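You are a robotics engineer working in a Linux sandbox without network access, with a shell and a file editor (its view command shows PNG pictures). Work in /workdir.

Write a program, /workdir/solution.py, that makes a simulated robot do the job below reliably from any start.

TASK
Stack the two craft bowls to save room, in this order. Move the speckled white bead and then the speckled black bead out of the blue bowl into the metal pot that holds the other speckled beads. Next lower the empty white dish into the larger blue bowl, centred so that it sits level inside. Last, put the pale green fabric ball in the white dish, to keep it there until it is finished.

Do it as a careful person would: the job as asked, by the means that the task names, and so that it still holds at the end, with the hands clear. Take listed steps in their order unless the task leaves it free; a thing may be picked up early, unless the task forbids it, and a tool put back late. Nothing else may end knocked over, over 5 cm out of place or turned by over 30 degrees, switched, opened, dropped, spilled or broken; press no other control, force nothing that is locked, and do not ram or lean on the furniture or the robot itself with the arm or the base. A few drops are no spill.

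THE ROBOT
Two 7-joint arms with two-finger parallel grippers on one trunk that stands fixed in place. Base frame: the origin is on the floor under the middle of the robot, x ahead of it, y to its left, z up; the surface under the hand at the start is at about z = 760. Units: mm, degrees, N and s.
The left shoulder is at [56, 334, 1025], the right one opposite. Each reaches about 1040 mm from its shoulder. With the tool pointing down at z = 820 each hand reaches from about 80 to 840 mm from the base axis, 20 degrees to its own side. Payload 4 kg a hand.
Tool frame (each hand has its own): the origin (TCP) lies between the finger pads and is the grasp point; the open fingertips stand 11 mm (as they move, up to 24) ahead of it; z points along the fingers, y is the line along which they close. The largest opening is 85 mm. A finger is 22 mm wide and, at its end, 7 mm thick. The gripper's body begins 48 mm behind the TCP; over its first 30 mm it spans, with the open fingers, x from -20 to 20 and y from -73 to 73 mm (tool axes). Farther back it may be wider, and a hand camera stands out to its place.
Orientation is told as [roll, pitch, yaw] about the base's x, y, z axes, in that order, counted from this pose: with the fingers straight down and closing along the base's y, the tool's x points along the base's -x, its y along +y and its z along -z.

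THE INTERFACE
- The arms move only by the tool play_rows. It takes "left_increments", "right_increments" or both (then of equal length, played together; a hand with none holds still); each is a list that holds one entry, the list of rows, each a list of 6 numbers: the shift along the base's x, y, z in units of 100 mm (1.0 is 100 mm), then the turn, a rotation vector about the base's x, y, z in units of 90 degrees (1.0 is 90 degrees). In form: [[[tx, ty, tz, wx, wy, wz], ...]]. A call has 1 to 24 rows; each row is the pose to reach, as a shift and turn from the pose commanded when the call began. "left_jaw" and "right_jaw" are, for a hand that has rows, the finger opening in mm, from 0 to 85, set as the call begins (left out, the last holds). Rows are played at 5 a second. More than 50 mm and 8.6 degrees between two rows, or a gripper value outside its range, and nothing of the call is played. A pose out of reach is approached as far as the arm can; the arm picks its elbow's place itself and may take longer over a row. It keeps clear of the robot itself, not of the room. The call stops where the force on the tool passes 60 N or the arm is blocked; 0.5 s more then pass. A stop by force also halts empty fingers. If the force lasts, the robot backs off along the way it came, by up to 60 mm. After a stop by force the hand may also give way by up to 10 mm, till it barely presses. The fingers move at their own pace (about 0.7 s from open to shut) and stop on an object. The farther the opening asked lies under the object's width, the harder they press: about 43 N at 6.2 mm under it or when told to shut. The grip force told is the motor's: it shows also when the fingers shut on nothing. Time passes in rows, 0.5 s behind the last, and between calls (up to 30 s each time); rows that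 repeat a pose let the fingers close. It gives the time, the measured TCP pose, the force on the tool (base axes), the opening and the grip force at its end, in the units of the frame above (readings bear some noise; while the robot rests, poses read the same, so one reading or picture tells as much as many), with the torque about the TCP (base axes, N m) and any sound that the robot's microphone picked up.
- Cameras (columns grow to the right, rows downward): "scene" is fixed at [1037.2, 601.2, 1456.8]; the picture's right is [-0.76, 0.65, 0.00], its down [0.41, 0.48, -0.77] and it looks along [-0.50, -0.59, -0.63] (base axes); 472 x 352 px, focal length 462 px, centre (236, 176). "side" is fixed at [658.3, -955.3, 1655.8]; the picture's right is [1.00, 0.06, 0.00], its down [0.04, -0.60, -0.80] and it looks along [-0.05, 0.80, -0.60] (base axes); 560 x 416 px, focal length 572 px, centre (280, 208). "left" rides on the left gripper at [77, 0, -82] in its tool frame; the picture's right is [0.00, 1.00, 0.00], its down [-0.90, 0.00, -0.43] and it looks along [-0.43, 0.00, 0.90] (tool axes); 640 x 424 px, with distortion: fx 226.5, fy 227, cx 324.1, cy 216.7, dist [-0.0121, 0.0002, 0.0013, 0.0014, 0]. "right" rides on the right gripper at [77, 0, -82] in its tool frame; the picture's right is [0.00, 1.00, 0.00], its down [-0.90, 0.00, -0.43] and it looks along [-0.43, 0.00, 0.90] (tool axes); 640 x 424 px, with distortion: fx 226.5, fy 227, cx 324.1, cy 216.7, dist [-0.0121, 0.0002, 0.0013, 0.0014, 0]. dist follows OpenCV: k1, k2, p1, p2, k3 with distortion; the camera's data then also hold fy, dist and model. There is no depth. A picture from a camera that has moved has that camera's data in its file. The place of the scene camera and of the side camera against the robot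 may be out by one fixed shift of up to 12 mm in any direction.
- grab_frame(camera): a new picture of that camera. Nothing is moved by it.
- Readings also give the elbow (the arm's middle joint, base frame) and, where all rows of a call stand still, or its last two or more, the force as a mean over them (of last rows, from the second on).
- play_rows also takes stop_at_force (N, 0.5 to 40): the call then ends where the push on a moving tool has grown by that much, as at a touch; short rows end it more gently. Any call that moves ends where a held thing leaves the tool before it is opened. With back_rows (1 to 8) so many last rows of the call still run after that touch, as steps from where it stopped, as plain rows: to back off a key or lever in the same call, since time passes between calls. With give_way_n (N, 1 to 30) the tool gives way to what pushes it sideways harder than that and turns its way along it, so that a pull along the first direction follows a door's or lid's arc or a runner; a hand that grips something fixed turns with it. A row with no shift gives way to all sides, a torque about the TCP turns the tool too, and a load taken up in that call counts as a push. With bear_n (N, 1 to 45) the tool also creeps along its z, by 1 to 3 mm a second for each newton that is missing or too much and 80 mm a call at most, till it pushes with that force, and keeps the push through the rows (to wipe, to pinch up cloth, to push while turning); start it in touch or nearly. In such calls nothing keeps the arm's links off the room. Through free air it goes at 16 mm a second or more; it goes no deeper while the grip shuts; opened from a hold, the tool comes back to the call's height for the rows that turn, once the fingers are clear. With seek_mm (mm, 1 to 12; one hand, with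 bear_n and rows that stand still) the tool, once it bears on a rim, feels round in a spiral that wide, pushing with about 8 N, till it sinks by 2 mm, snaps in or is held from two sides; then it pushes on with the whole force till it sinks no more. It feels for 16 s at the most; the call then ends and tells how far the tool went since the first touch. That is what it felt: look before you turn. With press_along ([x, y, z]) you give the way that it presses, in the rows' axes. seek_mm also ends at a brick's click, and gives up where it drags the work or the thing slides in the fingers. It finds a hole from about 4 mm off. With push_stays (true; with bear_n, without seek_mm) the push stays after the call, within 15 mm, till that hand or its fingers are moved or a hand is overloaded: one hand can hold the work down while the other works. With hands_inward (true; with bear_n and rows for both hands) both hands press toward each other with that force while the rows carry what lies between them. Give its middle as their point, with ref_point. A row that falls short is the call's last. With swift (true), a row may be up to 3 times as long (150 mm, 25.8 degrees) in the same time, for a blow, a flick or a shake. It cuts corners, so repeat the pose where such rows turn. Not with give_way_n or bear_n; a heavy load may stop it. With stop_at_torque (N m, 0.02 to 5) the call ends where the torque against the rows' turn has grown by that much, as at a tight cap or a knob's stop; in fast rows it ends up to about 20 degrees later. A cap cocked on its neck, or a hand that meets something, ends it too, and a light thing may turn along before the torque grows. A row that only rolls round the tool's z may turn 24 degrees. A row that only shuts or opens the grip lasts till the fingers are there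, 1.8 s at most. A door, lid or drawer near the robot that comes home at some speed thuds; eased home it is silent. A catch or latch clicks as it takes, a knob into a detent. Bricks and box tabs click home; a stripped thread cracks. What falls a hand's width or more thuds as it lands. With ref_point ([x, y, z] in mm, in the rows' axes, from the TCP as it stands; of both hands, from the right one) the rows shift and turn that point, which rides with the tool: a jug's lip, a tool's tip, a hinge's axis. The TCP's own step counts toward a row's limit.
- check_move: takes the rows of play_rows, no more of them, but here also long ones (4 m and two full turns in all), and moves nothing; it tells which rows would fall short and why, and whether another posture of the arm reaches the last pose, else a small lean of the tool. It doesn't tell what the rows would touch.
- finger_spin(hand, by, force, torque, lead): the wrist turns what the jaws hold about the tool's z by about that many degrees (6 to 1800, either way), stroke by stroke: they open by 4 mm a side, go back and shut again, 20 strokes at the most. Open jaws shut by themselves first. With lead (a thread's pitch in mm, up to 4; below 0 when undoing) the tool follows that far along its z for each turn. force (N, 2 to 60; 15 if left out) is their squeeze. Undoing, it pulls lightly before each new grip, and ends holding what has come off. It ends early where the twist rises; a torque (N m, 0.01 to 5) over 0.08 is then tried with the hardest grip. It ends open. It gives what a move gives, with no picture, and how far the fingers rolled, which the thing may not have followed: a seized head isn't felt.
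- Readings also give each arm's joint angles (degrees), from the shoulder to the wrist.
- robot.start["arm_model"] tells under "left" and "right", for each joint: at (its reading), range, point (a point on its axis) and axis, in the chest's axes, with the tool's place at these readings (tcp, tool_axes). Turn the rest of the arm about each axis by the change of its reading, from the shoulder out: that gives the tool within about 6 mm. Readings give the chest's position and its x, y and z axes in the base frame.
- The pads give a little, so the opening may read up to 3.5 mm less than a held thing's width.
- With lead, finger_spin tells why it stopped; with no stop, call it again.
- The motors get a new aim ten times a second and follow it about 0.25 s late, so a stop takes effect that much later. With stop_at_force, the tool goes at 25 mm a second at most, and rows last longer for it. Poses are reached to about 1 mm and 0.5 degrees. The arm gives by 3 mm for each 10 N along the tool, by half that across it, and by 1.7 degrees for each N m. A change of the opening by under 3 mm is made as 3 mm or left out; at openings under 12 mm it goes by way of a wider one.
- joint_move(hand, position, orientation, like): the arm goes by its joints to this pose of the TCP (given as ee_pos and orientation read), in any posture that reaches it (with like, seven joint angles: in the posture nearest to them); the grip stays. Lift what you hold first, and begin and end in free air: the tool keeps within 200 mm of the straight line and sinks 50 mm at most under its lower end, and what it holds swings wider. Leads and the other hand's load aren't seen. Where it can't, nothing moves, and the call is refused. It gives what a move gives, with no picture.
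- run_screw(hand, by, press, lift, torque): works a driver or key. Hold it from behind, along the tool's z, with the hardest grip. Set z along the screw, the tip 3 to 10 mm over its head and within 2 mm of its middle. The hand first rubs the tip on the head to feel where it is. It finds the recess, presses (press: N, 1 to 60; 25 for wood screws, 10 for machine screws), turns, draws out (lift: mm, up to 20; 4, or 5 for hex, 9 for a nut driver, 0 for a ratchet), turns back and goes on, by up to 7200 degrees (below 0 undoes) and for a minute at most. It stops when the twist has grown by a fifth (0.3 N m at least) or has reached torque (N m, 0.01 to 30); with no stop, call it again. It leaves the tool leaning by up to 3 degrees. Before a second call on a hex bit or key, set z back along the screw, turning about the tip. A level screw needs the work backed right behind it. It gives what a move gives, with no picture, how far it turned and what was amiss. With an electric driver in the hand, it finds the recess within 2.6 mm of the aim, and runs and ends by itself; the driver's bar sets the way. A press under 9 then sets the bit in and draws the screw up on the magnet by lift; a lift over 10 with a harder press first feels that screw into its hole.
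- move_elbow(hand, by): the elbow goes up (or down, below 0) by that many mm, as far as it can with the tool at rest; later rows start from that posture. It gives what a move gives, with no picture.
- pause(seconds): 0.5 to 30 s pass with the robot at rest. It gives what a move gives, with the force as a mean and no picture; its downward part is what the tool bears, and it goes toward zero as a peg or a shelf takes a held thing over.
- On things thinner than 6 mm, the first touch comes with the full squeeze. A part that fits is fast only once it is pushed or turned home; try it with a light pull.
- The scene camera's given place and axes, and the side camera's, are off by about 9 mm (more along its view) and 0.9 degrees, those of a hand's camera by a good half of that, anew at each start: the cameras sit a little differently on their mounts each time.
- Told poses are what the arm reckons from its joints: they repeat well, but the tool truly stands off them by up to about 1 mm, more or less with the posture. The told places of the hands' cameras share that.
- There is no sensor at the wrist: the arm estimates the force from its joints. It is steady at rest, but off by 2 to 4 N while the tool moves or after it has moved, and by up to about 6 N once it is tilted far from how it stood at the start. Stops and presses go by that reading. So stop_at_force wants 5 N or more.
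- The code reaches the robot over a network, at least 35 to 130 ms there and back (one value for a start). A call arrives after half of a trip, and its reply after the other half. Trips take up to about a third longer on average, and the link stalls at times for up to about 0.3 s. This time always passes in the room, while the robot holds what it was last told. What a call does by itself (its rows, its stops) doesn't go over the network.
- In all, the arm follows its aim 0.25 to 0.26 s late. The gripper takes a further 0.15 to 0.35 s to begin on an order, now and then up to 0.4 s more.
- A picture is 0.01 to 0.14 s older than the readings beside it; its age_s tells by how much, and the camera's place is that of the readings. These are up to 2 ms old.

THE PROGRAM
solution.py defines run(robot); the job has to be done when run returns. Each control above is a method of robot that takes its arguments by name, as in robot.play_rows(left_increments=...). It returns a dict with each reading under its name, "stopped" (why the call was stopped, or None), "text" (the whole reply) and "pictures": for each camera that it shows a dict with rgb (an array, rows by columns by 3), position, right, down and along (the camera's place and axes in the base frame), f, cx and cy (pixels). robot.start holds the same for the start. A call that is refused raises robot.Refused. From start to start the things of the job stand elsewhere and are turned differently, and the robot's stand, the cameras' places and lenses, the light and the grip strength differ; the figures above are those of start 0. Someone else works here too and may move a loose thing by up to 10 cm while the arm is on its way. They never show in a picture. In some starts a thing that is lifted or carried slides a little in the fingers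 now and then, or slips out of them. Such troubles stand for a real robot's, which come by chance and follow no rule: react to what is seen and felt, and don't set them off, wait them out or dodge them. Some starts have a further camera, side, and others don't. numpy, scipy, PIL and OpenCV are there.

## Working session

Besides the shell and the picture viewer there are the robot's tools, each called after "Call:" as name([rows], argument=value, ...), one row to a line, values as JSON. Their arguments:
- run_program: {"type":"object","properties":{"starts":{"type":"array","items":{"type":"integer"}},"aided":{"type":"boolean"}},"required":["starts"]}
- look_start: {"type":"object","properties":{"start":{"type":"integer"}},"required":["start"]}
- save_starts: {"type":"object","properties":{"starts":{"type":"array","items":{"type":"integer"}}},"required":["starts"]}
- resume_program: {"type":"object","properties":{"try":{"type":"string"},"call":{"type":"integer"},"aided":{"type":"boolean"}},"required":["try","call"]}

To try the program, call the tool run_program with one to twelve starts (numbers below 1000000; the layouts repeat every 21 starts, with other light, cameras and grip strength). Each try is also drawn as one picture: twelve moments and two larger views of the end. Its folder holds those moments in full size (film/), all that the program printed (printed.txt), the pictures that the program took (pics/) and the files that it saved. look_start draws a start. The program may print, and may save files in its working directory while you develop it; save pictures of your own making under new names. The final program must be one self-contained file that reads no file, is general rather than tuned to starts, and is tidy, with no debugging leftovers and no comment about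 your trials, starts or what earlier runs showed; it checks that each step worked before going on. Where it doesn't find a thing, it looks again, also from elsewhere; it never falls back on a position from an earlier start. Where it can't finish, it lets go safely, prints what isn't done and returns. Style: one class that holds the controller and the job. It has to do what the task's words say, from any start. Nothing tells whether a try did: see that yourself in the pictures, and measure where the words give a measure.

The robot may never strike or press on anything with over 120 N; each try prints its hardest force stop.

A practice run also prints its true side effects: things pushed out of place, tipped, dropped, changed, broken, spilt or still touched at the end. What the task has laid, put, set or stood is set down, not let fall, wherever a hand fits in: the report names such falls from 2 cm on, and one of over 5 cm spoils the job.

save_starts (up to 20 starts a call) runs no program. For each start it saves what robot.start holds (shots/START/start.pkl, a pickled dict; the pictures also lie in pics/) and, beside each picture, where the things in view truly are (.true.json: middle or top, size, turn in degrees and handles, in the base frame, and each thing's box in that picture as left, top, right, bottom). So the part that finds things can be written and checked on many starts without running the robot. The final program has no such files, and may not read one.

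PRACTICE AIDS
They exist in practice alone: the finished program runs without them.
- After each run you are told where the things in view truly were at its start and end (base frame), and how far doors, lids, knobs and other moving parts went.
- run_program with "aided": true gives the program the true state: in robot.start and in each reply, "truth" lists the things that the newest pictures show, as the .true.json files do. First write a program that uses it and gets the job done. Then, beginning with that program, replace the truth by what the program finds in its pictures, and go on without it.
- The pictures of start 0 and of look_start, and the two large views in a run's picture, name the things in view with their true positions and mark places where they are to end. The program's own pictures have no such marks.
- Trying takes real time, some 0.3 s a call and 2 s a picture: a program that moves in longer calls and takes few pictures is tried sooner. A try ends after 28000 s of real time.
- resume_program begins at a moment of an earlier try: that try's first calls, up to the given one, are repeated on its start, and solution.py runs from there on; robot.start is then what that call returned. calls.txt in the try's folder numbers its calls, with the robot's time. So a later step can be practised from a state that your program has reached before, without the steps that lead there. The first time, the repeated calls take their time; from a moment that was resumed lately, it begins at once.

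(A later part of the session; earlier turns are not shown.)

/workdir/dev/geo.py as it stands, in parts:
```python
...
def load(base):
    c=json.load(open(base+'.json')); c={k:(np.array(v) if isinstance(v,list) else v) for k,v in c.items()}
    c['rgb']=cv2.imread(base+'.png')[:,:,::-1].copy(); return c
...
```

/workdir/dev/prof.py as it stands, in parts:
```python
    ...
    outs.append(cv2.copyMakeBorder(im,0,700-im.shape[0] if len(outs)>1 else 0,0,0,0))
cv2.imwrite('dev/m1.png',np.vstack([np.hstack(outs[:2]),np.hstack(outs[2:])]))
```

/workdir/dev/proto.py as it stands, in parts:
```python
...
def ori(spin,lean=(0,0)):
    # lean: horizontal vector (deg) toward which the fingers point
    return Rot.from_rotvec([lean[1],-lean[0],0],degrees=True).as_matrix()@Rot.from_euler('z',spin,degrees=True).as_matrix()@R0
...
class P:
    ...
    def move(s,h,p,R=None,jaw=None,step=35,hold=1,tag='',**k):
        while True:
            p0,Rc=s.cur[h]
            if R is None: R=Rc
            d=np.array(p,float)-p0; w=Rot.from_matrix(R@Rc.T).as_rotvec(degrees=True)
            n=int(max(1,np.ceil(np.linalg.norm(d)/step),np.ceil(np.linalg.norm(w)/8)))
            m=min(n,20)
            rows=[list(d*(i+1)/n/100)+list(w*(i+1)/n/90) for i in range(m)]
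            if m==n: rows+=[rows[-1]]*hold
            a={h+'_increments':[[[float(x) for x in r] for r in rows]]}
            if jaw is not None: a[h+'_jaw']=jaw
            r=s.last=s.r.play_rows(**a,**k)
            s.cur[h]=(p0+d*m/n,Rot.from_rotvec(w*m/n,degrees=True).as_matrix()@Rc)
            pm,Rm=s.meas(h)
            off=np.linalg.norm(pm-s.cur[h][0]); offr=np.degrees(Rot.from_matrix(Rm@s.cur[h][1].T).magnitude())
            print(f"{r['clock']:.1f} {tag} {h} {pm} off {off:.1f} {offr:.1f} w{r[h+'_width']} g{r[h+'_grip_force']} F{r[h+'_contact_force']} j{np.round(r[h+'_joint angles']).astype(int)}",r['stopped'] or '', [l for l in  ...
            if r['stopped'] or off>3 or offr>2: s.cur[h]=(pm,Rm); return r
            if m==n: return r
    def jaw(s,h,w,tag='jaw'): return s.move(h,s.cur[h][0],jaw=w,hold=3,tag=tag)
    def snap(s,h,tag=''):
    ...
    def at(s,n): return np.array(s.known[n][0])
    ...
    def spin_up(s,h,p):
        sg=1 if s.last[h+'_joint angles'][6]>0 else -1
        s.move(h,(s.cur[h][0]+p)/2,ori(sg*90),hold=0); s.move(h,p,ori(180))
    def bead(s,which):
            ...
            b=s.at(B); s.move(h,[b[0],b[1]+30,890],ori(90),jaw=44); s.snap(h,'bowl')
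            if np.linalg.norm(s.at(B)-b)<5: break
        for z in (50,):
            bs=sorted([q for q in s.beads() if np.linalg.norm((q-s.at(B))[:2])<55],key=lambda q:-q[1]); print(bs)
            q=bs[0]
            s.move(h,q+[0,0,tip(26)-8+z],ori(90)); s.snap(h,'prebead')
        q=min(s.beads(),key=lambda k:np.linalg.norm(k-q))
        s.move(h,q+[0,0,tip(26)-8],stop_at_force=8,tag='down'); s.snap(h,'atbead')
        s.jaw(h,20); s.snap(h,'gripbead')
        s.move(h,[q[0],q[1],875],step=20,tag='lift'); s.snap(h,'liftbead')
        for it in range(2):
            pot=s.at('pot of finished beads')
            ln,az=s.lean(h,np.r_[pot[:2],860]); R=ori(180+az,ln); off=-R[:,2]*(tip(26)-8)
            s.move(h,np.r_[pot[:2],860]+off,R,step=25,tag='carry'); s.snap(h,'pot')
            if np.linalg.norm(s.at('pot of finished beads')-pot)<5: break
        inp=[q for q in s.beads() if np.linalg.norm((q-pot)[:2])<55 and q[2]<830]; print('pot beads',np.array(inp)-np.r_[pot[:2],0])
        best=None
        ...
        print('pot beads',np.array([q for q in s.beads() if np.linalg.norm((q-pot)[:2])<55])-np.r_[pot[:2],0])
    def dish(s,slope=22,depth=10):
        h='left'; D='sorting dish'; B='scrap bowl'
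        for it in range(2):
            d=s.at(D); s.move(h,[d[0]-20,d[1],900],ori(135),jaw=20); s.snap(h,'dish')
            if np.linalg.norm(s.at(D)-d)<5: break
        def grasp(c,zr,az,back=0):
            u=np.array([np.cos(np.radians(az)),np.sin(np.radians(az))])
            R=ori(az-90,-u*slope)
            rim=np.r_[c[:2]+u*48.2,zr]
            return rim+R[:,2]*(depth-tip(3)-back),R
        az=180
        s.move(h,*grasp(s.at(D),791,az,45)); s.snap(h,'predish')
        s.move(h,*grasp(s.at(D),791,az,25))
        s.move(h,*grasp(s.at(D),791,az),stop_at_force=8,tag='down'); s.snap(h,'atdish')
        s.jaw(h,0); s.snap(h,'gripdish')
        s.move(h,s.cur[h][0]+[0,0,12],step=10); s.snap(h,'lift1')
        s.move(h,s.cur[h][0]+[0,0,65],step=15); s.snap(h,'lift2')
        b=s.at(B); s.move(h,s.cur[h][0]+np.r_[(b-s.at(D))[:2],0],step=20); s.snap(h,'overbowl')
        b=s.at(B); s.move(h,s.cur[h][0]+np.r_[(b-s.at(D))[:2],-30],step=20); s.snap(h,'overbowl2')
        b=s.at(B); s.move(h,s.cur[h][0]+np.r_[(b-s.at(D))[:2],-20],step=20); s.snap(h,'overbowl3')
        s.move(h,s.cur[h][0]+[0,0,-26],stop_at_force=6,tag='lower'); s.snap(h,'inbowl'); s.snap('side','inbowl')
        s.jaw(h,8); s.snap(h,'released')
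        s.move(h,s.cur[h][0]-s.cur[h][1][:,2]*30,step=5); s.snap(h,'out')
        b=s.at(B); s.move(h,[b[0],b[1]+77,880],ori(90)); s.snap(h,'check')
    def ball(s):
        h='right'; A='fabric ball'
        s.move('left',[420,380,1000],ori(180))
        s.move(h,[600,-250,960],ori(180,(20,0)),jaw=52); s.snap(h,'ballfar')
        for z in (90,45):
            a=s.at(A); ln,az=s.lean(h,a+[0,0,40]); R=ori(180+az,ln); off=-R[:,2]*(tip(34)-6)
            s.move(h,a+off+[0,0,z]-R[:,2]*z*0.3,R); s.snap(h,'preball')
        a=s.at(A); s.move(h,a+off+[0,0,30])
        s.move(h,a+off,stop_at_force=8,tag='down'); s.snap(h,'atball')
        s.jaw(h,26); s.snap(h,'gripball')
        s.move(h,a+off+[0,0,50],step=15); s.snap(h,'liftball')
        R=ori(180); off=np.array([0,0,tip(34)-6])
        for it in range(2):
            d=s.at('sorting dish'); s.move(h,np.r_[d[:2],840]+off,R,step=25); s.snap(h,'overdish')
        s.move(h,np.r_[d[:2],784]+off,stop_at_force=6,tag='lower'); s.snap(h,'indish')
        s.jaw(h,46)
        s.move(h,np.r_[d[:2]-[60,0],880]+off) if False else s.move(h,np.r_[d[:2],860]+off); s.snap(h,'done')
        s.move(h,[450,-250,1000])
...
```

```bash
cd /workdir; cat $(ls -d runs/* | tail -1)/printed.txt
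```

```text
3.1  right [ 425.5 -236.5 1033.4] off 16.7 10.5 w85.2 g0.1 F[0.5, 1.0, 0.2] j[ -26   67 -123   96   61  117  175]  ['right hand out of reach, approached as far as the arm can: row 11 (row 11: joint 6, 7 at its end (1 is at the shoulder); short by 5.0 mm and 3.0 degrees)']
3.9  right [ 424.5 -236.5 1032.7] off 165.3 100.0 w85.2 g0.0 F[1.0, 0.9, 0.0] j[ -26   67 -123   96   61  117  176]  ['right hand out of reach, approached as far as the arm can: row 1 (row 1: joint 6, 7 at its end (1 is at the shoulder); short by 12.0 mm and 7.0 degrees)']
6.9  left [ 526.6  266.  1034.5] off 0.3 0.2 w85.2 g0.2 F[1.8, -0.2, 1.0] j[-22  31 -52  78  24  82  61]  []
10.0  left [ 559.7  220.2 1030.2] off 0.4 0.4 w85.2 g0.1 F[0.8, 1.1, 1.3] j[ -3  32 -28  70  15  82 -24]  []
    T survey pot of finished beads ([805.0, 191.0, 790.0], 0, [760.0, 821.0])
    T survey sorting dish ([512.0, 268.0, 776.0], 0, [760.0, 791.0])
    T survey scrap bowl ([570.0, 0.0, 782.0], 0, [760.0, 803.0])
    T survey fabric ball ([855.0, -219.0, 781.0], 0, [766.0, 796.0])
13.3  left [569.9  30.2 889.7] off 0.4 0.1 w44.5 g0.1 F[1.6, 0.1, 0.2] j[ 11  53 -44  66  35  74  38]  []
[array([570.,  18., 780.]), array([570., -18., 780.])]
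14.5  left [569.8  17.5 845.9] off 0.8 0.1 w44.5 g0.0 F[0.1, 0.4, 1.3] j[ 13  56 -42  67  37  70  36]  []
17.3 down left [569.7  18.2 796. ] off 0.6 0.1 w44.5 g0.0 F[0.3, 0.0, 1.7] j[ 13  60 -40  69  38  64  35]  []
19.6 jaw left [569.8  18.2 796.2] off 0.4 0.1 w21.6 g5.0 F[0.3, 0.1, 2.1] j[ 13  60 -40  69  38  64  35]  []
21.2 lift left [569.5  18.4 875. ] off 0.6 0.1 w21.6 g5.8 F[1.5, -0.5, 1.3] j[ 12  54 -43  65  36  73  37]  []
24.4 carry left [801.3 191.8 876.3] off 0.4 0.1 w21.6 g5.0 F[0.5, 0.2, 1.4] j[  4  66 -27  31  26  74  -8]  []
pot beads [[  0.   0. 777.]
 [-28.  -3. 777.]
 [-17.  23. 777.]
 [-11. -26. 777.]
 [ 12.  26. 777.]
 [ 17. -23. 777.]
 [ 28.   3. 777.]]
drop (np.float64(795.3915487874633), array([803. , 208. , 797.4]))
25.5  left [799.3 209.3 861.2] off 0.7 0.1 w21.6 g4.9 F[0.2, 1.5, 1.1] j[  2  65 -27  36  26  70  -7]  []
28.1 lower left [798.9 208.6 815.7] off 0.8 0.1 w21.6 g4.9 F[0.4, 0.5, 2.4] j[  2  68 -26  40  27  65  -8]  []
29.7 jaw left [798.9 208.6 815.7] off 0.8 0.1 w35.6 g0.0 F[0.4, 0.5, 2.5] j[  2  68 -26  40  27  65  -8]  []
31.3  left [799.3 208.5 880.4] off 0.8 0.1 w35.6 g0.1 F[1.8, -0.9, 0.5] j[  3  65 -26  33  25  73  -6]  []
pot beads [[ -2.  16. 796.]
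 [-17.  23. 777.]
 [  0.   0. 777.]
 [ 12.  26. 777.]
 [-28.  -3. 777.]
 [ 28.   3. 777.]
 [-11. -26. 777.]
 [ 17. -23. 777.]]
34.1  left [569.5  30.  890.1] off 0.5 0.3 w43.6 g0.0 F[0.2, 0.1, 0.3] j[ 11  53 -44  66  36  74  38]  []
[array([570., -18., 780.])]
35.3  left [569.7 -18.4 846.8] off 0.6 0.1 w43.6 g0.1 F[1.0, -1.0, 0.2] j[ 17  58 -42  61  37  72  35]  []
38.1 down left [569.8 -18.  796.1] off 0.4 0.1 w43.6 g0.0 F[2.1, -1.1, 0.5] j[ 17  62 -40  64  38  66  33]  []
39.9 jaw left [569.7 -18.  796.5] off 0.3 0.1 w22.0 g5.5 F[2.1, -1.1, 1.2] j[ 17  62 -40  64  38  66  33]  []
41.5 lift left [569.5 -17.8 875.3] off 0.6 0.1 w21.6 g4.6 F[0.3, 0.3, 1.0] j[ 17  57 -43  59  36  76  36]  []
45.0 carry left [801.  191.9 875.8] off 0.8 0.3 w21.6 g5.6 F[1.3, -0.6, 1.5] j[  4  66 -26  32  25  74  -7]  []
pot beads [[ -2.  16. 796.]
 [  0.   0. 777.]
 [-28.  -3. 777.]
 [-17.  23. 777.]
 [-11. -26. 777.]
 [ 12.  26. 777.]
 [ 17. -23. 777.]
 [ 28.   3. 777.]]
drop (np.float64(796.7510974345073), array([807. , 175. , 797.4]))
46.0  left [803.  175.2 861.3] off 0.8 0.3 w21.6 g4.7 F[0.8, 0.7, 1.0] j[  6  67 -26  31  25  73  -8]  []
48.6 lower left [803.6 175.9 815. ] off 0.6 0.3 w21.6 g4.4 F[-0.5, -0.3, -0.8] j[  5  70 -27  34  28  68 -10]  []
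50.4 jaw left [803.6 175.8 815.2] off 0.4 0.3 w36.0 g0.1 F[-0.6, -0.5, -0.5] j[  5  70 -27  34  28  68 -11]  []
52.0  left [803.1 175.4 880.7] off 0.7 0.3 w36.0 g0.2 F[1.2, -0.3, -0.3] j[  6  67 -27  28  27  76  -8]  []
pot beads [[ -7.  18. 792.]
 [  2. -17. 795.]
 [-11. -26. 777.]
 [  0.   0. 777.]
 [ 17. -23. 777.]
 [-28.  -3. 777.]
 [ 28.   3. 777.]
 [-26.  24. 777.]
 [  5.  34. 777.]]
54.9  left [491.3 267.8 900.4] off 0.8 0.1 w20.0 g0.0 F[-0.1, -0.2, 0.8] j[-20  33 -42 100  26  57  13]  []
57.3  left [441.2 268.  847.5] off 0.9 0.2 w20.0 g0.1 F[1.1, 0.4, 2.2] j[ -2  21 -18 135  77  12   1]  []
58.5  left [448.7 268.3 828.2] off 0.4 0.2 w20.0 g0.0 F[0.4, 0.5, 2.0] j[  3  25 -12 135  96  10 -17]  []
60.3 down left [457.9 267.9 805.2] off 0.5 0.2 w20.0 g0.1 F[1.1, 0.9, 0.6] j[ -2  30 -19 135 111  15 -31]  []
62.3 jaw left [457.9 267.8 805.3] off 0.6 0.2 w5.2 g41.2 F[1.3, 0.5, 0.7] j[ -2  30 -19 135 111  15 -31]  []
    T gripdish sorting dish ([511.0, 268.0, 776.0], 1, [759.0, 793.0])
63.5  left [458.  268.6 816.7] off 0.7 0.2 w5.2 g40.5 F[0.0, 0.4, -0.6] j[  1  28 -14 134 103  12 -24]  []
    T lift1 sorting dish ([511.0, 269.0, 788.0], 1, [771.0, 805.0])
65.6  left [457.8 267.8 881.5] off 0.6 0.2 w5.2 g40.8 F[1.3, 0.3, -1.2] j[-15  19 -34 130  54  20  26]  []
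    T lift2 sorting dish ([511.0, 268.0, 852.0], 1, [835.0, 869.0])
69.2  left [517.2   0.1 881.9] off 0.1 0.2 w5.2 g41.2 F[1.0, -0.2, -0.2] j[ 24  38 -31  96  52  46   7]  []
    T overbowl sorting dish ([570.0, 0.0, 853.0], 1, [836.0, 870.0])
70.4  left [516.7   0.1 851.8] off 0.5 0.2 w5.2 g40.3 F[1.1, 1.4, -0.1] j[ 26  41 -29  98  55  43   3]  []
    T overbowl2 sorting dish ([570.0, 0.0, 823.0], 1, [806.0, 840.0])
71.4  left [516.6   0.1 831.8] off 0.6 0.2 w5.2 g40.9 F[-0.3, 1.4, -1.7] j[ 27  42 -27  98  57  40   0]  []
    T overbowl3 sorting dish ([570.0, 0.0, 803.0], 1, [786.0, 820.0])
72.8 lower left [516.4  -0.7 823.8] off 18.0 0.1 w5.2 g40.8 F[1.3, 1.2, -0.1] j[ 28  43 -26  99  58  39  -1] stopped in row 1 (left hand): the force on the tool changed by as much as was asked; the commanded pose now lies on the row's line, as far along as the tool got []
    T inbowl sorting dish ([570.0, 0.0, 795.0], 1, [778.0, 812.0])
    T inbowl scrap bowl ([572.0, 0.0, 782.0], 0, [760.0, 804.0])
74.3 jaw left [517.4   0.3 824.7] off 1.7 0.2 w7.5 g0.0 F[1.2, 1.5, 2.7] j[ 28  43 -26  99  58  39  -1]  []
    T released sorting dish ([571.0, -1.0, 783.0], 0, [767.0, 799.0])
    T released scrap bowl ([571.0, 0.0, 782.0], 0, [760.0, 804.0])
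76.4  left [505.8  -0.1 852.1] off 1.0 0.1 w8.1 g0.0 F[1.2, 0.0, -1.7] j[ 27  40 -28  99  55  42   2]  []
    T out sorting dish ([569.0, 0.0, 783.0], 0, [767.0, 798.0])
    T out scrap bowl ([569.0, 0.0, 782.0], 0, [760.0, 803.0])
77.9  left [569.9  78.1 879.8] off 1.4 0.2 w8.1 g0.1 F[0.6, -0.1, 0.8] j[  3  53 -50  72  40  72  37]  []
81.1  left [ 420.2  381.2 1000.4] off 1.3 0.2 w8.1 g0.1 F[0.7, -0.2, 1.4] j[-39  14 -38 103   9  66  -2]  []
82.4  right [ 424.4 -236.3 1031.9] off 190.2 101.4 w52.4 g0.0 F[-0.6, 1.2, 0.2] j[ -26   67 -123   96   61  117  176]  ['right hand out of reach, approached as far as the arm can: row 1 (row 1: joint 6, 7 at its end (1 is at the shoulder); short by 15.0 mm and 8.0 degrees)']
83.2  right [ 424.2 -234.8 1030.7] off 432.8 108.7 w52.4 g0.1 F[-0.5, 0.5, 0.0] j[ -26   67 -123   97   61  117  176]  ['right hand out of reach, approached as far as the arm can: row 1 (row 1: joint 6, 7 at its end (1 is at the shoulder); short by 30.0 mm and 8.0 degrees)']
84.0  right [ 424.9 -234.2 1030.3] off 455.1 108.7 w52.4 g0.0 F[-1.0, 1.6, 0.4] j[ -25   68 -124   97   61  118  175]  ['right hand out of reach, approached as far as the arm can: row 1 (row 1: joint 6, 7 at its end (1 is at the shoulder); short by 32.0 mm and 8.0 degrees)']
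84.8  right [ 427.6 -234.2 1028.2] off 467.1 0.5 w52.4 g0.1 F[0.2, -0.2, 0.3] j[ -26   68 -124   97   62  117  176]  ['right hand out of reach, approached as far as the arm can: row 1 (row 1: joint 6, 7 at its end (1 is at the shoulder); short by 30.0 mm and 0.0 degrees)']
85.6 down right [ 430.3 -233.2 1024.9] off 476.7 0.5 w52.4 g0.2 F[-0.3, 0.7, 0.2] j[ -25   68 -123   97   62  117  175]  ['right hand out of reach, approached as far as the arm can: row 1 (row 1: joint 6, 7 at its end (1 is at the shoulder); short by 31.0 mm and 0.0 degrees)']
87.6 jaw right [ 430.3 -233.3 1025. ] off 0.1 0.0 w26.4 g0.1 F[-0.2, 0.6, 0.0] j[ -25   68 -123   97   62  117  175]  []
88.7  right [ 435.5 -232.3 1021.5] off 287.5 0.1 w26.4 g0.0 F[-0.5, 0.4, 0.9] j[ -25   69 -123   96   63  118  176]  ['right hand out of reach, approached as far as the arm can: row 1 (row 1: joint 6, 7 at its end (1 is at the shoulder); short by 9.0 mm and 0.0 degrees)']
89.5  right [ 435.7 -230.8 1020.2] off 312.1 100.0 w26.4 g0.1 F[-0.3, 0.6, 1.0] j[ -25   69 -123   96   63  117  176]  ['right hand out of reach, approached as far as the arm can: row 1 (row 1: joint 6, 7 at its end (1 is at the shoulder); short by 23.0 mm and 7.0 degrees)']
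90.3  right [ 435.2 -229.4 1019.3] off 310.8 99.5 w26.4 g0.2 F[0.1, -0.6, 1.6] j[ -25   69 -123   97   64  117  176]  ['right hand out of reach, approached as far as the arm can: row 1 (row 1: joint 6, 7 at its end (1 is at the shoulder); short by 22.0 mm and 7.0 degrees)']
98.1 lower right [ 505.3 -109.6  903.5] off 162.5 1.0 w26.4 g0.0 F[-0.7, -0.2, 1.5] j[  -5   86 -118   88   87  118  175]  ['right hand out of reach, approached as far as the arm can: row 6 (row 6: joint 6, 7 at its end (1 is at the shoulder); short by 25.0 mm and 1.0 degrees)']
100.0 jaw right [ 505.2 -109.6  903.5] off 0.1 0.0 w46.4 g0.3 F[-0.5, 0.0, 1.4] j[  -5   86 -118   88   87  118  175]  []
100.7  right [509.  -99.4 900.8] off 118.4 0.1 w46.0 g0.0 F[-1.3, -0.2, 0.8] j[  -4   86 -118   87   89  118  176]  ['right hand out of reach, approached as far as the arm can: row 1 (row 1: joint 6, 7 at its end (1 is at the shoulder); short by 22.0 mm and 0.0 degrees)']
102.5  right [ 458.4 -225.2  984.4] off 30.5 0.8 w46.4 g0.0 F[0.1, 0.8, -0.2] j[ -23   75 -122   98   70  118  175]  ['right hand out of reach, approached as far as the arm can: row 6 (row 6: joint 6, 7 at its end (1 is at the shoulder); short by 32.0 mm and 0.0 degrees)']
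```

```bash
cd /workdir; cat > dev/ml.py <<'E'
import sys, cv2, numpy as np, pickle
out='dev/m1.png'; run=sys.argv[1]; n=int(sys.argv[2]); tags=sys.argv[3:]
L=pickle.load(open(f'{run}/log.pkl','rb'))
ims=[]
for i,e in enumerate(L):
    if e['tag'] in tags or str(i) in tags:
        im=e['pic']['rgb'][:,:,::-1].copy(); cv2.putText(im,f"{i} {e['tag']}",(5,20),0,0.6,(0,255,255),2); ims.append(im)
h=max(i.shape[0] for i in ims); w=max(i.shape[1] for i in ims)
ims=[cv2.copyMakeBorder(i,0,h-i.shape[0],0,w-i.shape[1],0) for i in ims]
while len(ims)%n: ims.append(np.zeros_like(ims[0]))
cv2.imwrite(out,np.vstack([np.hstack(ims[i:i+n]) for i in range(0,len(ims),n)]))
E
python3 dev/ml.py runs/004_start0 3 predish atdish gripdish lift2 overbowl overbowl3 inbowl check
```

```text
(no output)
```

View /workdir/dev/m1.png

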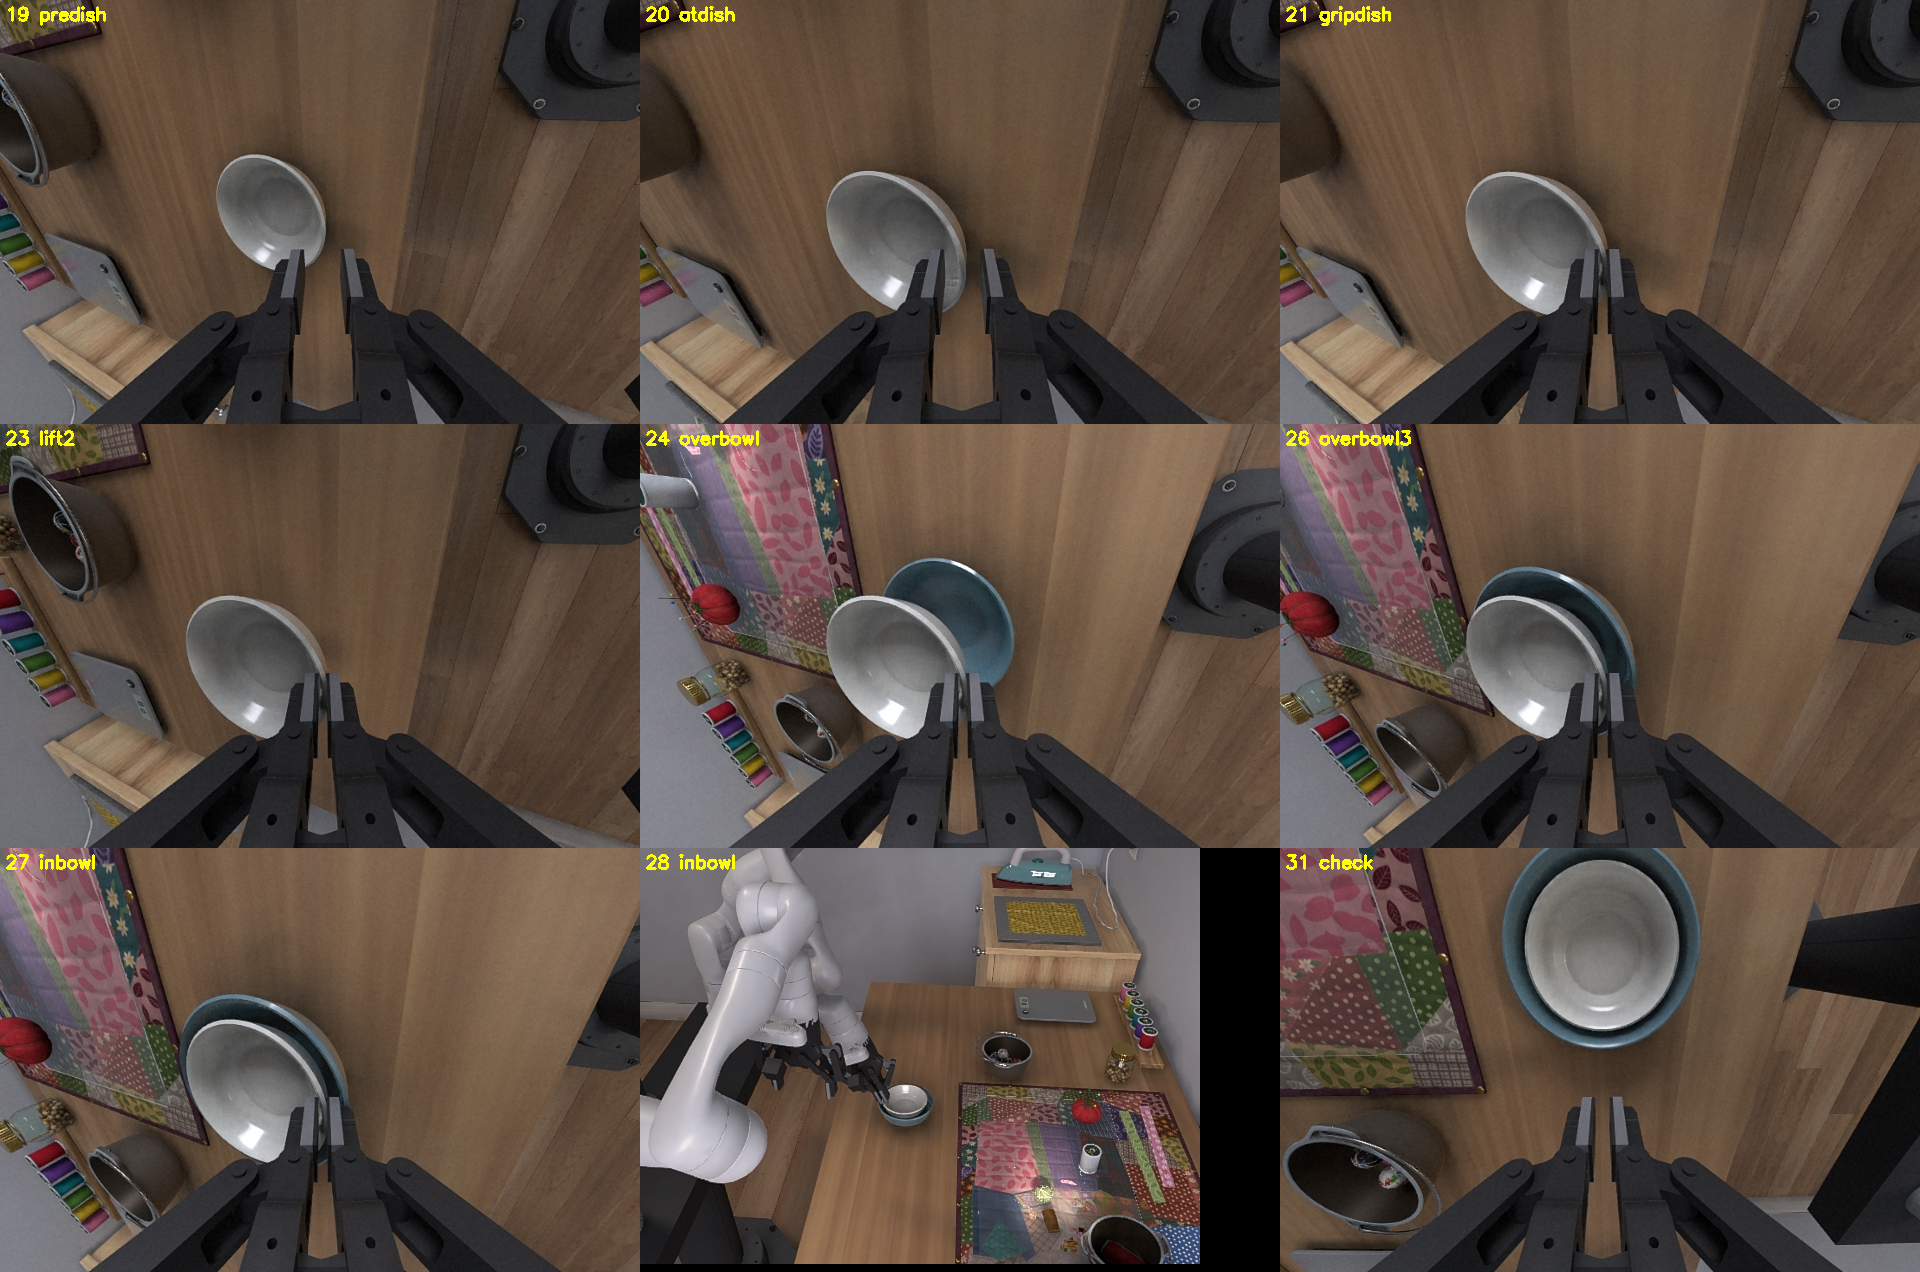

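```bash
cd /workdir; python3 - <<'E'
s=open('dev/proto.py').read()
s=s.replace("sg=1 if s.last[h+'_joint angles'][6]>0 else -1","sg=(1 if s.last[h+'_joint angles'][6]>0 else -1)*(1 if h=='left' else -1)")
s=s.replace("s.jaw(h,20); s.snap(h,'gripbead')","s.jaw(h,16); s.snap(h,'gripbead')")
s=s.replace("s.jaw(h,26); s.snap(h,'gripball')","s.jaw(h,22); s.snap(h,'gripball')")
s=s.replace("R=ori(az-90,-u*slope)","R=ori(az+90,-u*slope)")
s=s.replace("        az=180\n","""        pot=s.at('pot of finished beads'); d=s.at(D)
        az=max(range(60,150,10),key=lambda a:min(150,np.linalg.norm(d[:2]+100*np.array([np.cos(np.radians(a)),np.sin(np.radians(a))])-pot[:2]))-0.1*abs(a-110))
        u=np.array([np.cos(np.radians(az)),np.sin(np.radians(az))]); print('az',az)
""")
s=s.replace("s.move(h,[d[0]-20,d[1],900],ori(135),jaw=20)","s.move(h,[d[0]-50,d[1],900],ori(180),jaw=20)")
s=s.replace("np.r_[(b-s.at(D))[:2],-20],step=20)","np.r_[(b-s.at(D))[:2]-4*u,-20],step=20)")
s=s.replace("s.move(h,[b[0],b[1]+77,880],ori(90)); s.snap(h,'check')","s.move(h,[b[0]-50,b[1],880],ori(180)); s.snap(h,'check')")
s=s.replace("s.snap(h,'inbowl'); s.snap('side','inbowl')","s.snap(h,'inbowl')")
s=s.replace("def dish(s,slope=22,depth=10)","def dish(s,slope=22,depth=9)")
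s=s.replace("""print(f"{r['clock']:.1f}""","""if tag or r['stopped'] or off>3: print(f"{r['clock']:.1f}""")
s=s.replace("j{np.round(r[h+'_joint angles']).astype(int)}\",r['stopped'] or ''","j{np.round(r[h+'_joint angles']).astype(int)}\",(r['stopped'] or '')[:110]")
open('dev/proto.py','w').write(s)
E
cp dev/proto.py solution.py
```

```text
(no output)
```

Call:
run_program(starts=[1,2,5,14], aided=true)

```text
start 1: the program ran to its end; ended at 117 s after 93 calls; force stops 0; side effects: none; picture: runs/005_start1/film.png
truly, at the start (base frame, mm): finished fabric bead middle [520.0, 68.0, 780.0], turned -90.0 degrees; pot of finished beads middle [676.0, 374.0, 790.0], turned -176.0 degrees; finished fabric bead middle [520.0, 32.0, 780.0], turned -90.0 degrees; sorting dish middle [483.0, 406.0, 776.0], turned 100.0 degrees; scrap bowl middle [520.0, 50.0, 782.0], turned -90.0 degrees; fabric ball middle [805.0, -170.0, 781.0], turned -90.0 degrees; bail of the pot of finished beads middle [626.0, 371.0, 822.0], turned to -0.0 degrees (shut 0.0, open 165.0); finished fabric bead middle [650.0, 363.0, 777.0], turned 84.0 degrees; finished fabric bead middle [653.0, 391.0, 777.0], turned 84.0 degrees; finished fabric bead middle [673.0, 346.0, 777.0], turned 84.0 degrees; finished fabric bead middle [676.0, 374.0, 777.0], turned 84.0 degrees; finished fabric bead middle [679.0, 402.0, 777.0], turned 84.0 degrees; finished fabric bead middle [699.0, 357.0, 777.0], turned 84.0 degrees; finished fabric bead middle [702.0, 385.0, 777.0], turned 84.0 degrees
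truly, at the end (base frame, mm): finished fabric bead middle [659.0, 375.0, 795.0], turned -3.0 degrees; pot of finished beads middle [676.0, 374.0, 790.0], turned -176.0 degrees; finished fabric bead middle [692.0, 372.0, 796.0], turned 2.0 degrees; sorting dish middle [517.0, 54.0, 783.0], turned 97.0 degrees; scrap bowl middle [518.0, 54.0, 782.0], turned -89.0 degrees; fabric ball middle [510.0, 53.0, 789.0], turned -99.0 degrees; bail of the pot of finished beads middle [626.0, 371.0, 822.0], turned to -0.0 degrees (shut 0.0, open 165.0); finished fabric bead middle [650.0, 362.0, 777.0], turned 83.0 degrees; finished fabric bead middle [653.0, 391.0, 777.0], turned 84.0 degrees; finished fabric bead middle [673.0, 346.0, 777.0], turned 84.0 degrees; finished fabric bead middle [676.0, 374.0, 777.0], turned 84.0 degrees; finished fabric bead middle [679.0, 402.0, 777.0], turned 84.0 degrees; finished fabric bead middle [699.0, 357.0, 777.0], turned 84.0 degrees; finished fabric bead middle [703.0, 386.0, 777.0], turned 84.0 degrees; stray fabric scrap middle [784.0, -209.0, 766.0], its own corners [[778.0, -195.0, 766.0], [777.0, -217.0, 766.0], [789.0, -218.0, 766.0], [790.0, -207.0, 766.0]], 100% lying open; leather thimble middle [816.0, -225.0, 772.0], turned -82.0 degrees
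truly, parts that move: bail of the pot of finished beads turns from 0 (shut) to 165 (open) degrees: -0 at the start, -0 to -0 on the way, -0 at the end; craft scale tare button slides from 0 (shut) to 2 (open) mm: -0 at the start, -0 to -0 on the way, -0 at the end; sewing box lid turns from 0 (shut) to 93 (open) degrees: -0 at the start, -0 to -0 on the way, -0 at the end
96.]
 [  0.   0. 777.]
 [ 23. -17. 777.]
 [ 27.  12. 777.]
 [  3.  28. 777.]
 [ -3. -28. 777.]
 [-26. -12. 777.]
 [-23.  17. 777.]]
az 110
65.1 down left [464.1 456.8 805.6] off 0.4 0.2 w20.5 g0.1 F[-1.1, 1.2, -0.9] j[-56  44 -35 107   3  38   6]  []
67.2 jaw left [464.3 456.8 806. ] off 0.3 0.1 w5.3 g35.2 F[-0.7, 0.7, -0.5] j[-56  44 -35 107   3  38   6]  []
    T gripdish sorting dish ([483.0, 407.0, 777.0], 2, [759.0, 794.0])
    T lift1 sorting dish ([483.0, 407.0, 788.0], 1, [771.0, 805.0])
    T lift2 sorting dish ([483.0, 407.0, 853.0], 1, [836.0, 870.0])
    T overbowl sorting dish ([520.0, 49.0, 854.0], 1, [837.0, 871.0])
    T overbowl2 sorting dish ([520.0, 51.0, 823.0], 1, [806.0, 840.0])
    T overbowl3 sorting dish ([521.0, 46.0, 803.0], 1, [786.0, 820.0])
79.2 lower left [502.6  96.1 819.6] off 12.8 0.1 w5.3 g34.7 F[-1.9, -0.4, -1.9] j[ -2  39 -28 110   0  20 -38] stopped in row 1 (left hand): the force on the tool changed by as much as was asked; the commanded pose now li []
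    T inbowl sorting dish ([521.0, 46.0, 790.0], 2, [773.0, 808.0])
    T inbowl scrap bowl ([520.0, 51.0, 783.0], 3, [758.0, 808.0])
80.7 jaw left [503.1  96.6 820.4] off 1.1 0.0 w7.6 g0.0 F[-0.9, -0.1, 0.6] j[ -2  39 -28 109   0  21 -38]  []
    T released sorting dish ([520.0, 47.0, 790.0], 2, [772.0, 808.0])
    T released scrap bowl ([518.0, 53.0, 783.0], 2, [759.0, 807.0])
    T out sorting dish ([517.0, 54.0, 783.0], 0, [767.0, 798.0])
    T out scrap bowl ([518.0, 54.0, 782.0], 0, [760.0, 803.0])
97.8 down right [ 801.2 -170.5  798.6] off 0.4 0.2 w52.4 g0.1 F[-1.9, 1.2, 0.4] j[ 18  69  23  37 -24  65   9]  []
    T atball fabric ball ([801.0, -170.0, 781.0], 28, [756.0, 806.0])
100.3 jaw right [ 801.1 -170.7  799.8] off 1.4 0.2 w25.3 g13.4 F[-1.8, 1.6, 3.5] j[ 18  68  23  38 -24  65   9]  []
    T gripball fabric ball ([799.0, -171.0, 781.0], 34, [754.0, 807.0])
    T liftball fabric ball ([799.0, -172.0, 829.0], 34, [803.0, 856.0])
    T overdish fabric ball ([510.0, 54.0, 840.0], 25, [816.0, 864.0])
110.2 lower right [516.9  53.9 807.1] off 5.3 0.2 w25.3 g11.9 F[0.1, 1.9, 1.8] j[ 53  53  26  71 -24  60 -24] stopped in row 3 (right hand): the force on the tool changed by as much as was asked; the commanded pose now l []
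    T indish fabric ball ([510.0, 54.0, 790.0], 25, [766.0, 814.0])
112.3 jaw right [516.9  53.9 807.1] off 0.0 0.0 w46.0 g0.1 F[0.2, 2.1, 1.6] j[ 53  53  26  71 -24  60 -24]  []
    T done fabric ball ([510.0, 53.0, 789.0], 27, [765.0, 814.0])

start 2: the program ran to its end; ended at 103 s after 93 calls; force stops 0; side effects: none; picture: runs/005_start2/film.png
truly, at the start (base frame, mm): finished fabric bead middle [570.0, 18.0, 780.0], turned -90.0 degrees; pot of finished beads middle [898.0, 193.0, 790.0], turned 155.0 degrees; finished fabric bead middle [570.0, -18.0, 780.0], turned -90.0 degrees; sorting dish middle [553.0, 171.0, 776.0], turned 172.0 degrees; scrap bowl middle [570.0, 0.0, 782.0], turned -90.0 degrees; fabric ball middle [855.0, -220.0, 781.0], turned -90.0 degrees; stray fabric scrap middle [834.0, -259.0, 766.0], its own corners [[828.0, -245.0, 766.0], [827.0, -267.0, 766.0], [839.0, -268.0, 766.0], [840.0, -257.0, 766.0]], 100% lying open
truly, at the end (base frame, mm): finished fabric bead middle [562.0, 24.0, 779.0], turned -100.0 degrees; pot of finished beads middle [873.0, 170.0, 790.0], turned 141.0 degrees; finished fabric bead middle [561.0, -12.0, 779.0], turned -100.0 degrees; sorting dish middle [556.0, 10.0, 808.0], turned 173.0 degrees; scrap bowl middle [569.0, 0.0, 782.0], turned -91.0 degrees; fabric ball middle [544.0, 11.0, 814.0], turned -93.0 degrees; stray fabric scrap middle [834.0, -259.0, 766.0], its own corners [[828.0, -245.0, 766.0], [827.0, -267.0, 766.0], [839.0, -268.0, 766.0], [840.0, -257.0, 766.0]], 100% lying open
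truly, parts that move: bail of the pot of finished beads turns from 0 (shut) to 165 (open) degrees: -0 at the start, -0 to -0 on the way, -0 at the end; craft scale tare button slides from 0 (shut) to 2 (open) mm: -0 at the start, -0 to -0 on the way, -0 at the end; sewing box lid turns from 0 (shut) to 93 (open) degrees: -0 at the start, -0 to -0 on the way, -0 at the end
0, 172.0, 776.0], 1, [759.0, 793.0])
    T lift1 sorting dish ([553.0, 172.0, 788.0], 1, [771.0, 805.0])
    T lift2 sorting dish ([553.0, 172.0, 853.0], 1, [836.0, 870.0])
    T overbowl sorting dish ([570.0, 0.0, 851.0], 1, [835.0, 868.0])
    T overbowl2 sorting dish ([570.0, 0.0, 821.0], 1, [804.0, 837.0])
    T overbowl3 sorting dish ([572.0, -4.0, 806.0], 3, [787.0, 825.0])
67.6 lower left [553.2  45.3 834.4] off 27.6 0.3 w4.5 g25.5 F[1.0, 0.2, 2.0] j[160 -69 100  98  72  55 -95] stopped in row 1 (left hand): the force on the tool changed by as much as was asked; the commanded pose now li []
    T inbowl sorting dish ([572.0, -5.0, 807.0], 4, [786.0, 828.0])
69.0 jaw left [552.8  46.5 833.2] off 1.7 0.5 w8.1 g0.3 F[1.1, -0.8, 0.5] j[160 -69 101  98  72  55 -95]  []
    T released sorting dish ([570.0, -3.0, 807.0], 10, [783.0, 832.0])
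    T out sorting dish ([570.0, -4.0, 807.0], 8, [784.0, 831.0])
72.8  left [527.   15.1 873.7] off 17.8 7.4 w8.1 g0.1 F[0.4, -0.3, 0.7] j[175 -69  94  82  69  84 -82]  ['left hand out of reach, approached as far as the arm can: row 4 (row 4: joint 1 at its end (1 is at the shoulder); short by 17.0 mm and 8.0 degrees)']
85.7 down right [ 849.1 -220.5  796.9] off 1.0 0.4 w52.1 g0.0 F[2.5, -0.1, 1.6] j[  3  70 -18  37  20  56  -7]  []
    T atball fabric ball ([852.0, -221.0, 781.0], 27, [756.0, 806.0])
88.0 jaw right [ 849.1 -220.5  798.1] off 0.5 0.3 w25.5 g10.2 F[2.4, -0.1, 2.0] j[  3  70 -18  37  20  56  -7]  []
    T gripball fabric ball ([850.0, -220.0, 781.0], 32, [755.0, 807.0])
    T liftball fabric ball ([850.0, -220.0, 831.0], 32, [805.0, 857.0])
    T overdish sorting dish ([555.0, 10.0, 808.0], 1, [791.0, 824.0])
    T overdish scrap bowl ([569.0, 0.0, 782.0], 0, [760.0, 803.0])
    T overdish fabric ball ([565.0, -4.0, 841.0], 19, [820.0, 862.0])
    T overdish fabric ball ([549.0, 10.0, 842.0], 19, [821.0, 863.0])
96.7 lower right [555.5  10.4 831.2] off 29.4 0.2 w25.5 g10.1 F[2.0, -0.9, 3.4] j[ 27  52 -15  67  14  62 -43] stopped in row 2 (right hand): the force on the tool changed by as much as was asked; the commanded pose now l []
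    T indish sorting dish ([556.0, 10.0, 807.0], 1, [791.0, 824.0])
    T indish fabric ball ([550.0, 11.0, 815.0], 19, [794.0, 836.0])
98.8 jaw right [554.4  10.5 831.2] off 1.1 0.0 w46.5 g0.1 F[3.2, -0.4, 1.9] j[ 27  52 -15  68  14  62 -44]  []
    T done sorting dish ([556.0, 10.0, 808.0], 0, [792.0, 824.0])
    T done fabric ball ([544.0, 11.0, 814.0], 35, [788.0, 841.0])

start 5: the program ran to its end; ended at 119 s after 93 calls; force stops 0; side effects: none; picture: runs/005_start5/film.png
truly, at the start (base frame, mm): finished fabric bead middle [620.0, 18.0, 780.0], turned -90.0 degrees; pot of finished beads middle [889.0, 203.0, 790.0], turned 52.0 degrees; finished fabric bead middle [620.0, -18.0, 780.0], turned -90.0 degrees; sorting dish middle [600.0, 147.0, 776.0], turned 175.0 degrees; scrap bowl middle [620.0, 0.0, 782.0], turned -90.0 degrees; fabric ball middle [905.0, -220.0, 781.0], turned -90.0 degrees
truly, at the end (base frame, mm): finished fabric bead middle [871.0, 207.0, 794.0], turned -17.0 degrees; pot of finished beads middle [889.0, 203.0, 790.0], turned 52.0 degrees; finished fabric bead middle [905.0, 197.0, 795.0], turned -6.0 degrees; sorting dish middle [617.0, 5.0, 783.0], turned 173.0 degrees; scrap bowl middle [619.0, 6.0, 782.0], turned -88.0 degrees; fabric ball middle [615.0, 6.0, 790.0], turned -97.0 degrees
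truly, parts that move: bail of the pot of finished beads turns from 0 (shut) to 165 (open) degrees: -0 at the start, -0 to -0 on the way, -0 at the end; craft scale tare button slides from 0 (shut) to 2 (open) mm: -0 at the start, -0 to -0 on the way, -0 at the end; sewing box lid turns from 0 (shut) to 93 (open) degrees: -0 at the start, -0 to -0 on the way, -0 at the end
.   6. 777.]
 [ -9. -27. 777.]
 [  9.  27. 777.]
 [-20.  22. 777.]
 [-29. -12. 777.]]
az 110
67.9 down left [580.9 198.3 805.5] off 0.7 0.1 w20.5 g0.0 F[-1.5, 0.9, 0.6] j[ -2  43  -8  98 -27  34  -1]  []
69.9 jaw left [581.  198.1 806.2] off 0.7 0.1 w4.3 g35.5 F[-0.8, 0.0, 1.5] j[ -3  43  -8  98 -27  34  -1]  []
    T gripdish sorting dish ([599.0, 148.0, 777.0], 2, [759.0, 795.0])
    T lift1 sorting dish ([600.0, 148.0, 788.0], 2, [770.0, 806.0])
    T lift2 sorting dish ([600.0, 148.0, 853.0], 2, [835.0, 871.0])
    T overbowl sorting dish ([620.0, 0.0, 853.0], 1, [836.0, 871.0])
    T overbowl2 sorting dish ([619.0, 0.0, 823.0], 1, [806.0, 841.0])
    T overbowl3 sorting dish ([622.0, -4.0, 803.0], 1, [786.0, 820.0])
80.4 lower left [604.4  45.6 819. ] off 12.2 0.2 w4.3 g34.9 F[-2.2, 0.1, 0.4] j[ 17  46  -4  86 -24  36 -21] stopped in row 1 (left hand): the force on the tool changed by as much as was asked; the commanded pose now li []
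    T inbowl sorting dish ([623.0, -4.0, 789.0], 2, [772.0, 807.0])
    T inbowl scrap bowl ([620.0, 1.0, 783.0], 2, [758.0, 807.0])
82.0 jaw left [603.9  46.  819.3] off 0.7 0.0 w7.8 g0.1 F[-1.0, 0.1, 2.3] j[ 17  46  -4  86 -24  36 -21]  []
    T released sorting dish ([621.0, -3.0, 790.0], 3, [771.0, 809.0])
    T released scrap bowl ([620.0, 3.0, 783.0], 3, [758.0, 809.0])
    T out sorting dish ([617.0, 5.0, 783.0], 0, [767.0, 798.0])
    T out scrap bowl ([619.0, 6.0, 782.0], 0, [760.0, 803.0])
100.3 down right [ 897.2 -221.   796.4] off 0.6 0.5 w52.4 g0.2 F[-1.1, 0.3, -0.2] j[ 7 71  0 35  0 46  0]  []
    T atball fabric ball ([903.0, -211.0, 781.0], 30, [757.0, 806.0])
102.8 jaw right [ 897.1 -220.8  797.6] off 1.0 0.5 w24.8 g11.1 F[-0.9, 0.3, 2.1] j[ 7 71  0 35  0 46  0]  []
    T gripball fabric ball ([905.0, -220.0, 782.0], 40, [756.0, 808.0])
    T liftball fabric ball ([905.0, -220.0, 831.0], 40, [805.0, 857.0])
    T overdish fabric ball ([618.0, 5.0, 841.0], 46, [814.0, 867.0])
    T overdish fabric ball ([618.0, 4.0, 840.0], 46, [814.0, 867.0])
113.0 lower right [617.3   4.5 808.1] off 6.4 0.2 w24.8 g11.6 F[0.7, -1.2, 0.0] j[ 32  59   2  54  -2  67 -30] stopped in row 3 (right hand): the force on the tool changed by as much as was asked; the commanded pose now l []
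    T indish fabric ball ([618.0, 4.0, 791.0], 46, [764.0, 817.0])
115.0 jaw right [617.3   4.5 808.1] off 0.0 0.0 w45.9 g0.0 F[0.7, -1.1, -0.8] j[ 32  59   2  54  -2  67 -30]  []
    T done fabric ball ([615.0, 6.0, 790.0], 52, [766.0, 814.0])

start 14: the program ran to its end; ended at 114 s after 94 calls; force stops 0; side effects: none; picture: runs/005_start14/film.png
truly, at the start (base frame, mm): finished fabric bead middle [570.0, 68.0, 780.0], turned -90.0 degrees; pot of finished beads middle [936.0, 340.0, 790.0], turned -124.0 degrees; finished fabric bead middle [570.0, 32.0, 780.0], turned -90.0 degrees; sorting dish middle [689.0, 439.0, 776.0], turned 45.0 degrees; scrap bowl middle [570.0, 50.0, 782.0], turned -90.0 degrees; fabric ball middle [855.0, -169.0, 781.0], turned -90.0 degrees
truly, at the end (base frame, mm): finished fabric bead middle [920.0, 348.0, 792.0], turned -16.0 degrees; pot of finished beads middle [936.0, 340.0, 790.0], turned -124.0 degrees; finished fabric bead middle [946.0, 355.0, 793.0], turned -16.0 degrees; sorting dish middle [568.0, 53.0, 783.0], turned 45.0 degrees; scrap bowl middle [568.0, 54.0, 782.0], turned -89.0 degrees; fabric ball middle [565.0, 55.0, 789.0], turned -115.0 degrees
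truly, parts that move: bail of the pot of finished beads turns from 0 (shut) to 165 (open) degrees: -0 at the start, -0 to -0 on the way, -0 at the end; craft scale tare button slides from 0 (shut) to 2 (open) mm: -0 at the start, -0 to -0 on the way, -0 at the end; sewing box lid turns from 0 (shut) to 93 (open) degrees: -0 at the start, -0 to -0 on the way, -0 at the end; bail of the small aluminium pot turns from 0 (shut) to 165 (open) degrees: -0 at the start, -0 to -0 on the way, -0 at the end
. 792.]
 [ 10.  15. 793.]
 [  1.   0. 777.]
 [  6.  34. 776.]
 [ 27.   8. 777.]
 [-20.  28. 776.]
 [-28.  -8. 777.]
 [ 20. -20. 777.]
 [ -7. -27. 777.]]
az 110
64.6 down left [670.8 490.  805.9] off 0.4 0.1 w20.1 g0.1 F[-1.9, -0.9, 0.4] j[-21  58   9  62 -33  67  21]  []
66.6 jaw left [670.8 490.  806.3] off 0.6 0.2 w4.4 g25.4 F[-0.7, -1.7, 0.1] j[-21  58   9  62 -33  67  21]  []
    T gripdish sorting dish ([689.0, 440.0, 776.0], 1, [759.0, 794.0])
    T lift1 sorting dish ([689.0, 440.0, 788.0], 1, [771.0, 806.0])
    T lift2 sorting dish ([689.0, 440.0, 853.0], 1, [836.0, 870.0])
    T overbowl sorting dish ([570.0, 50.0, 853.0], 1, [836.0, 870.0])
    T overbowl2 sorting dish ([570.0, 50.0, 823.0], 1, [806.0, 840.0])
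    T overbowl3 sorting dish ([571.0, 46.0, 802.0], 1, [786.0, 819.0])
79.1 lower left [553.6  96.4 819.2] off 12.4 0.2 w4.4 g25.1 F[1.2, -0.8, 0.5] j[ 18  40   3 101 -39  33  -3] stopped in row 1 (left hand): the force on the tool changed by as much as was asked; the commanded pose now li []
    T inbowl sorting dish ([572.0, 46.0, 789.0], 1, [772.0, 807.0])
    T inbowl scrap bowl ([570.0, 51.0, 783.0], 3, [758.0, 808.0])
80.5 jaw left [552.5  96.2 820.3] off 1.6 0.1 w7.5 g0.0 F[-0.3, -0.2, 2.7] j[ 18  40   4 101 -39  33  -3]  []
    T released sorting dish ([571.0, 48.0, 789.0], 1, [772.0, 807.0])
    T released scrap bowl ([569.0, 53.0, 783.0], 2, [759.0, 807.0])
    T out sorting dish ([568.0, 53.0, 783.0], 0, [767.0, 798.0])
    T out scrap bowl ([568.0, 54.0, 782.0], 0, [760.0, 803.0])
96.5 down right [ 848.7 -169.7  796.7] off 1.2 0.4 w52.4 g0.0 F[0.0, 0.4, 0.7] j[10 70 -3 35  3 55  0]  []
    T atball fabric ball ([856.0, -160.0, 781.0], 2, [765.0, 797.0])
98.8 jaw right [ 849.1 -170.4  798. ] off 0.3 0.4 w26.9 g12.0 F[-0.4, 0.0, 2.7] j[10 70 -3 35  3 55  0]  []
    T gripball fabric ball ([857.0, -169.0, 781.0], 0, [765.0, 796.0])
    T liftball fabric ball ([857.0, -169.0, 830.0], 0, [815.0, 845.0])
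    T overdish fabric ball ([570.0, 53.0, 839.0], 20, [817.0, 860.0])
108.3 lower right [568.1  52.7 809.3] off 7.5 0.5 w26.9 g11.4 F[-0.3, 0.7, 0.6] j[ 37  57   0  59   0  64 -36] stopped in row 3 (right hand): the force on the tool changed by as much as was asked; the commanded pose now l []
    T indish fabric ball ([570.0, 53.0, 790.0], 20, [768.0, 812.0])
110.3 jaw right [568.1  52.7 809.3] off 0.0 0.1 w45.9 g0.0 F[0.1, 1.1, 0.1] j[ 37  57   0  59   0  64 -36]  []
    T done fabric ball ([565.0, 55.0, 789.0], 0, [774.0, 804.0])
```

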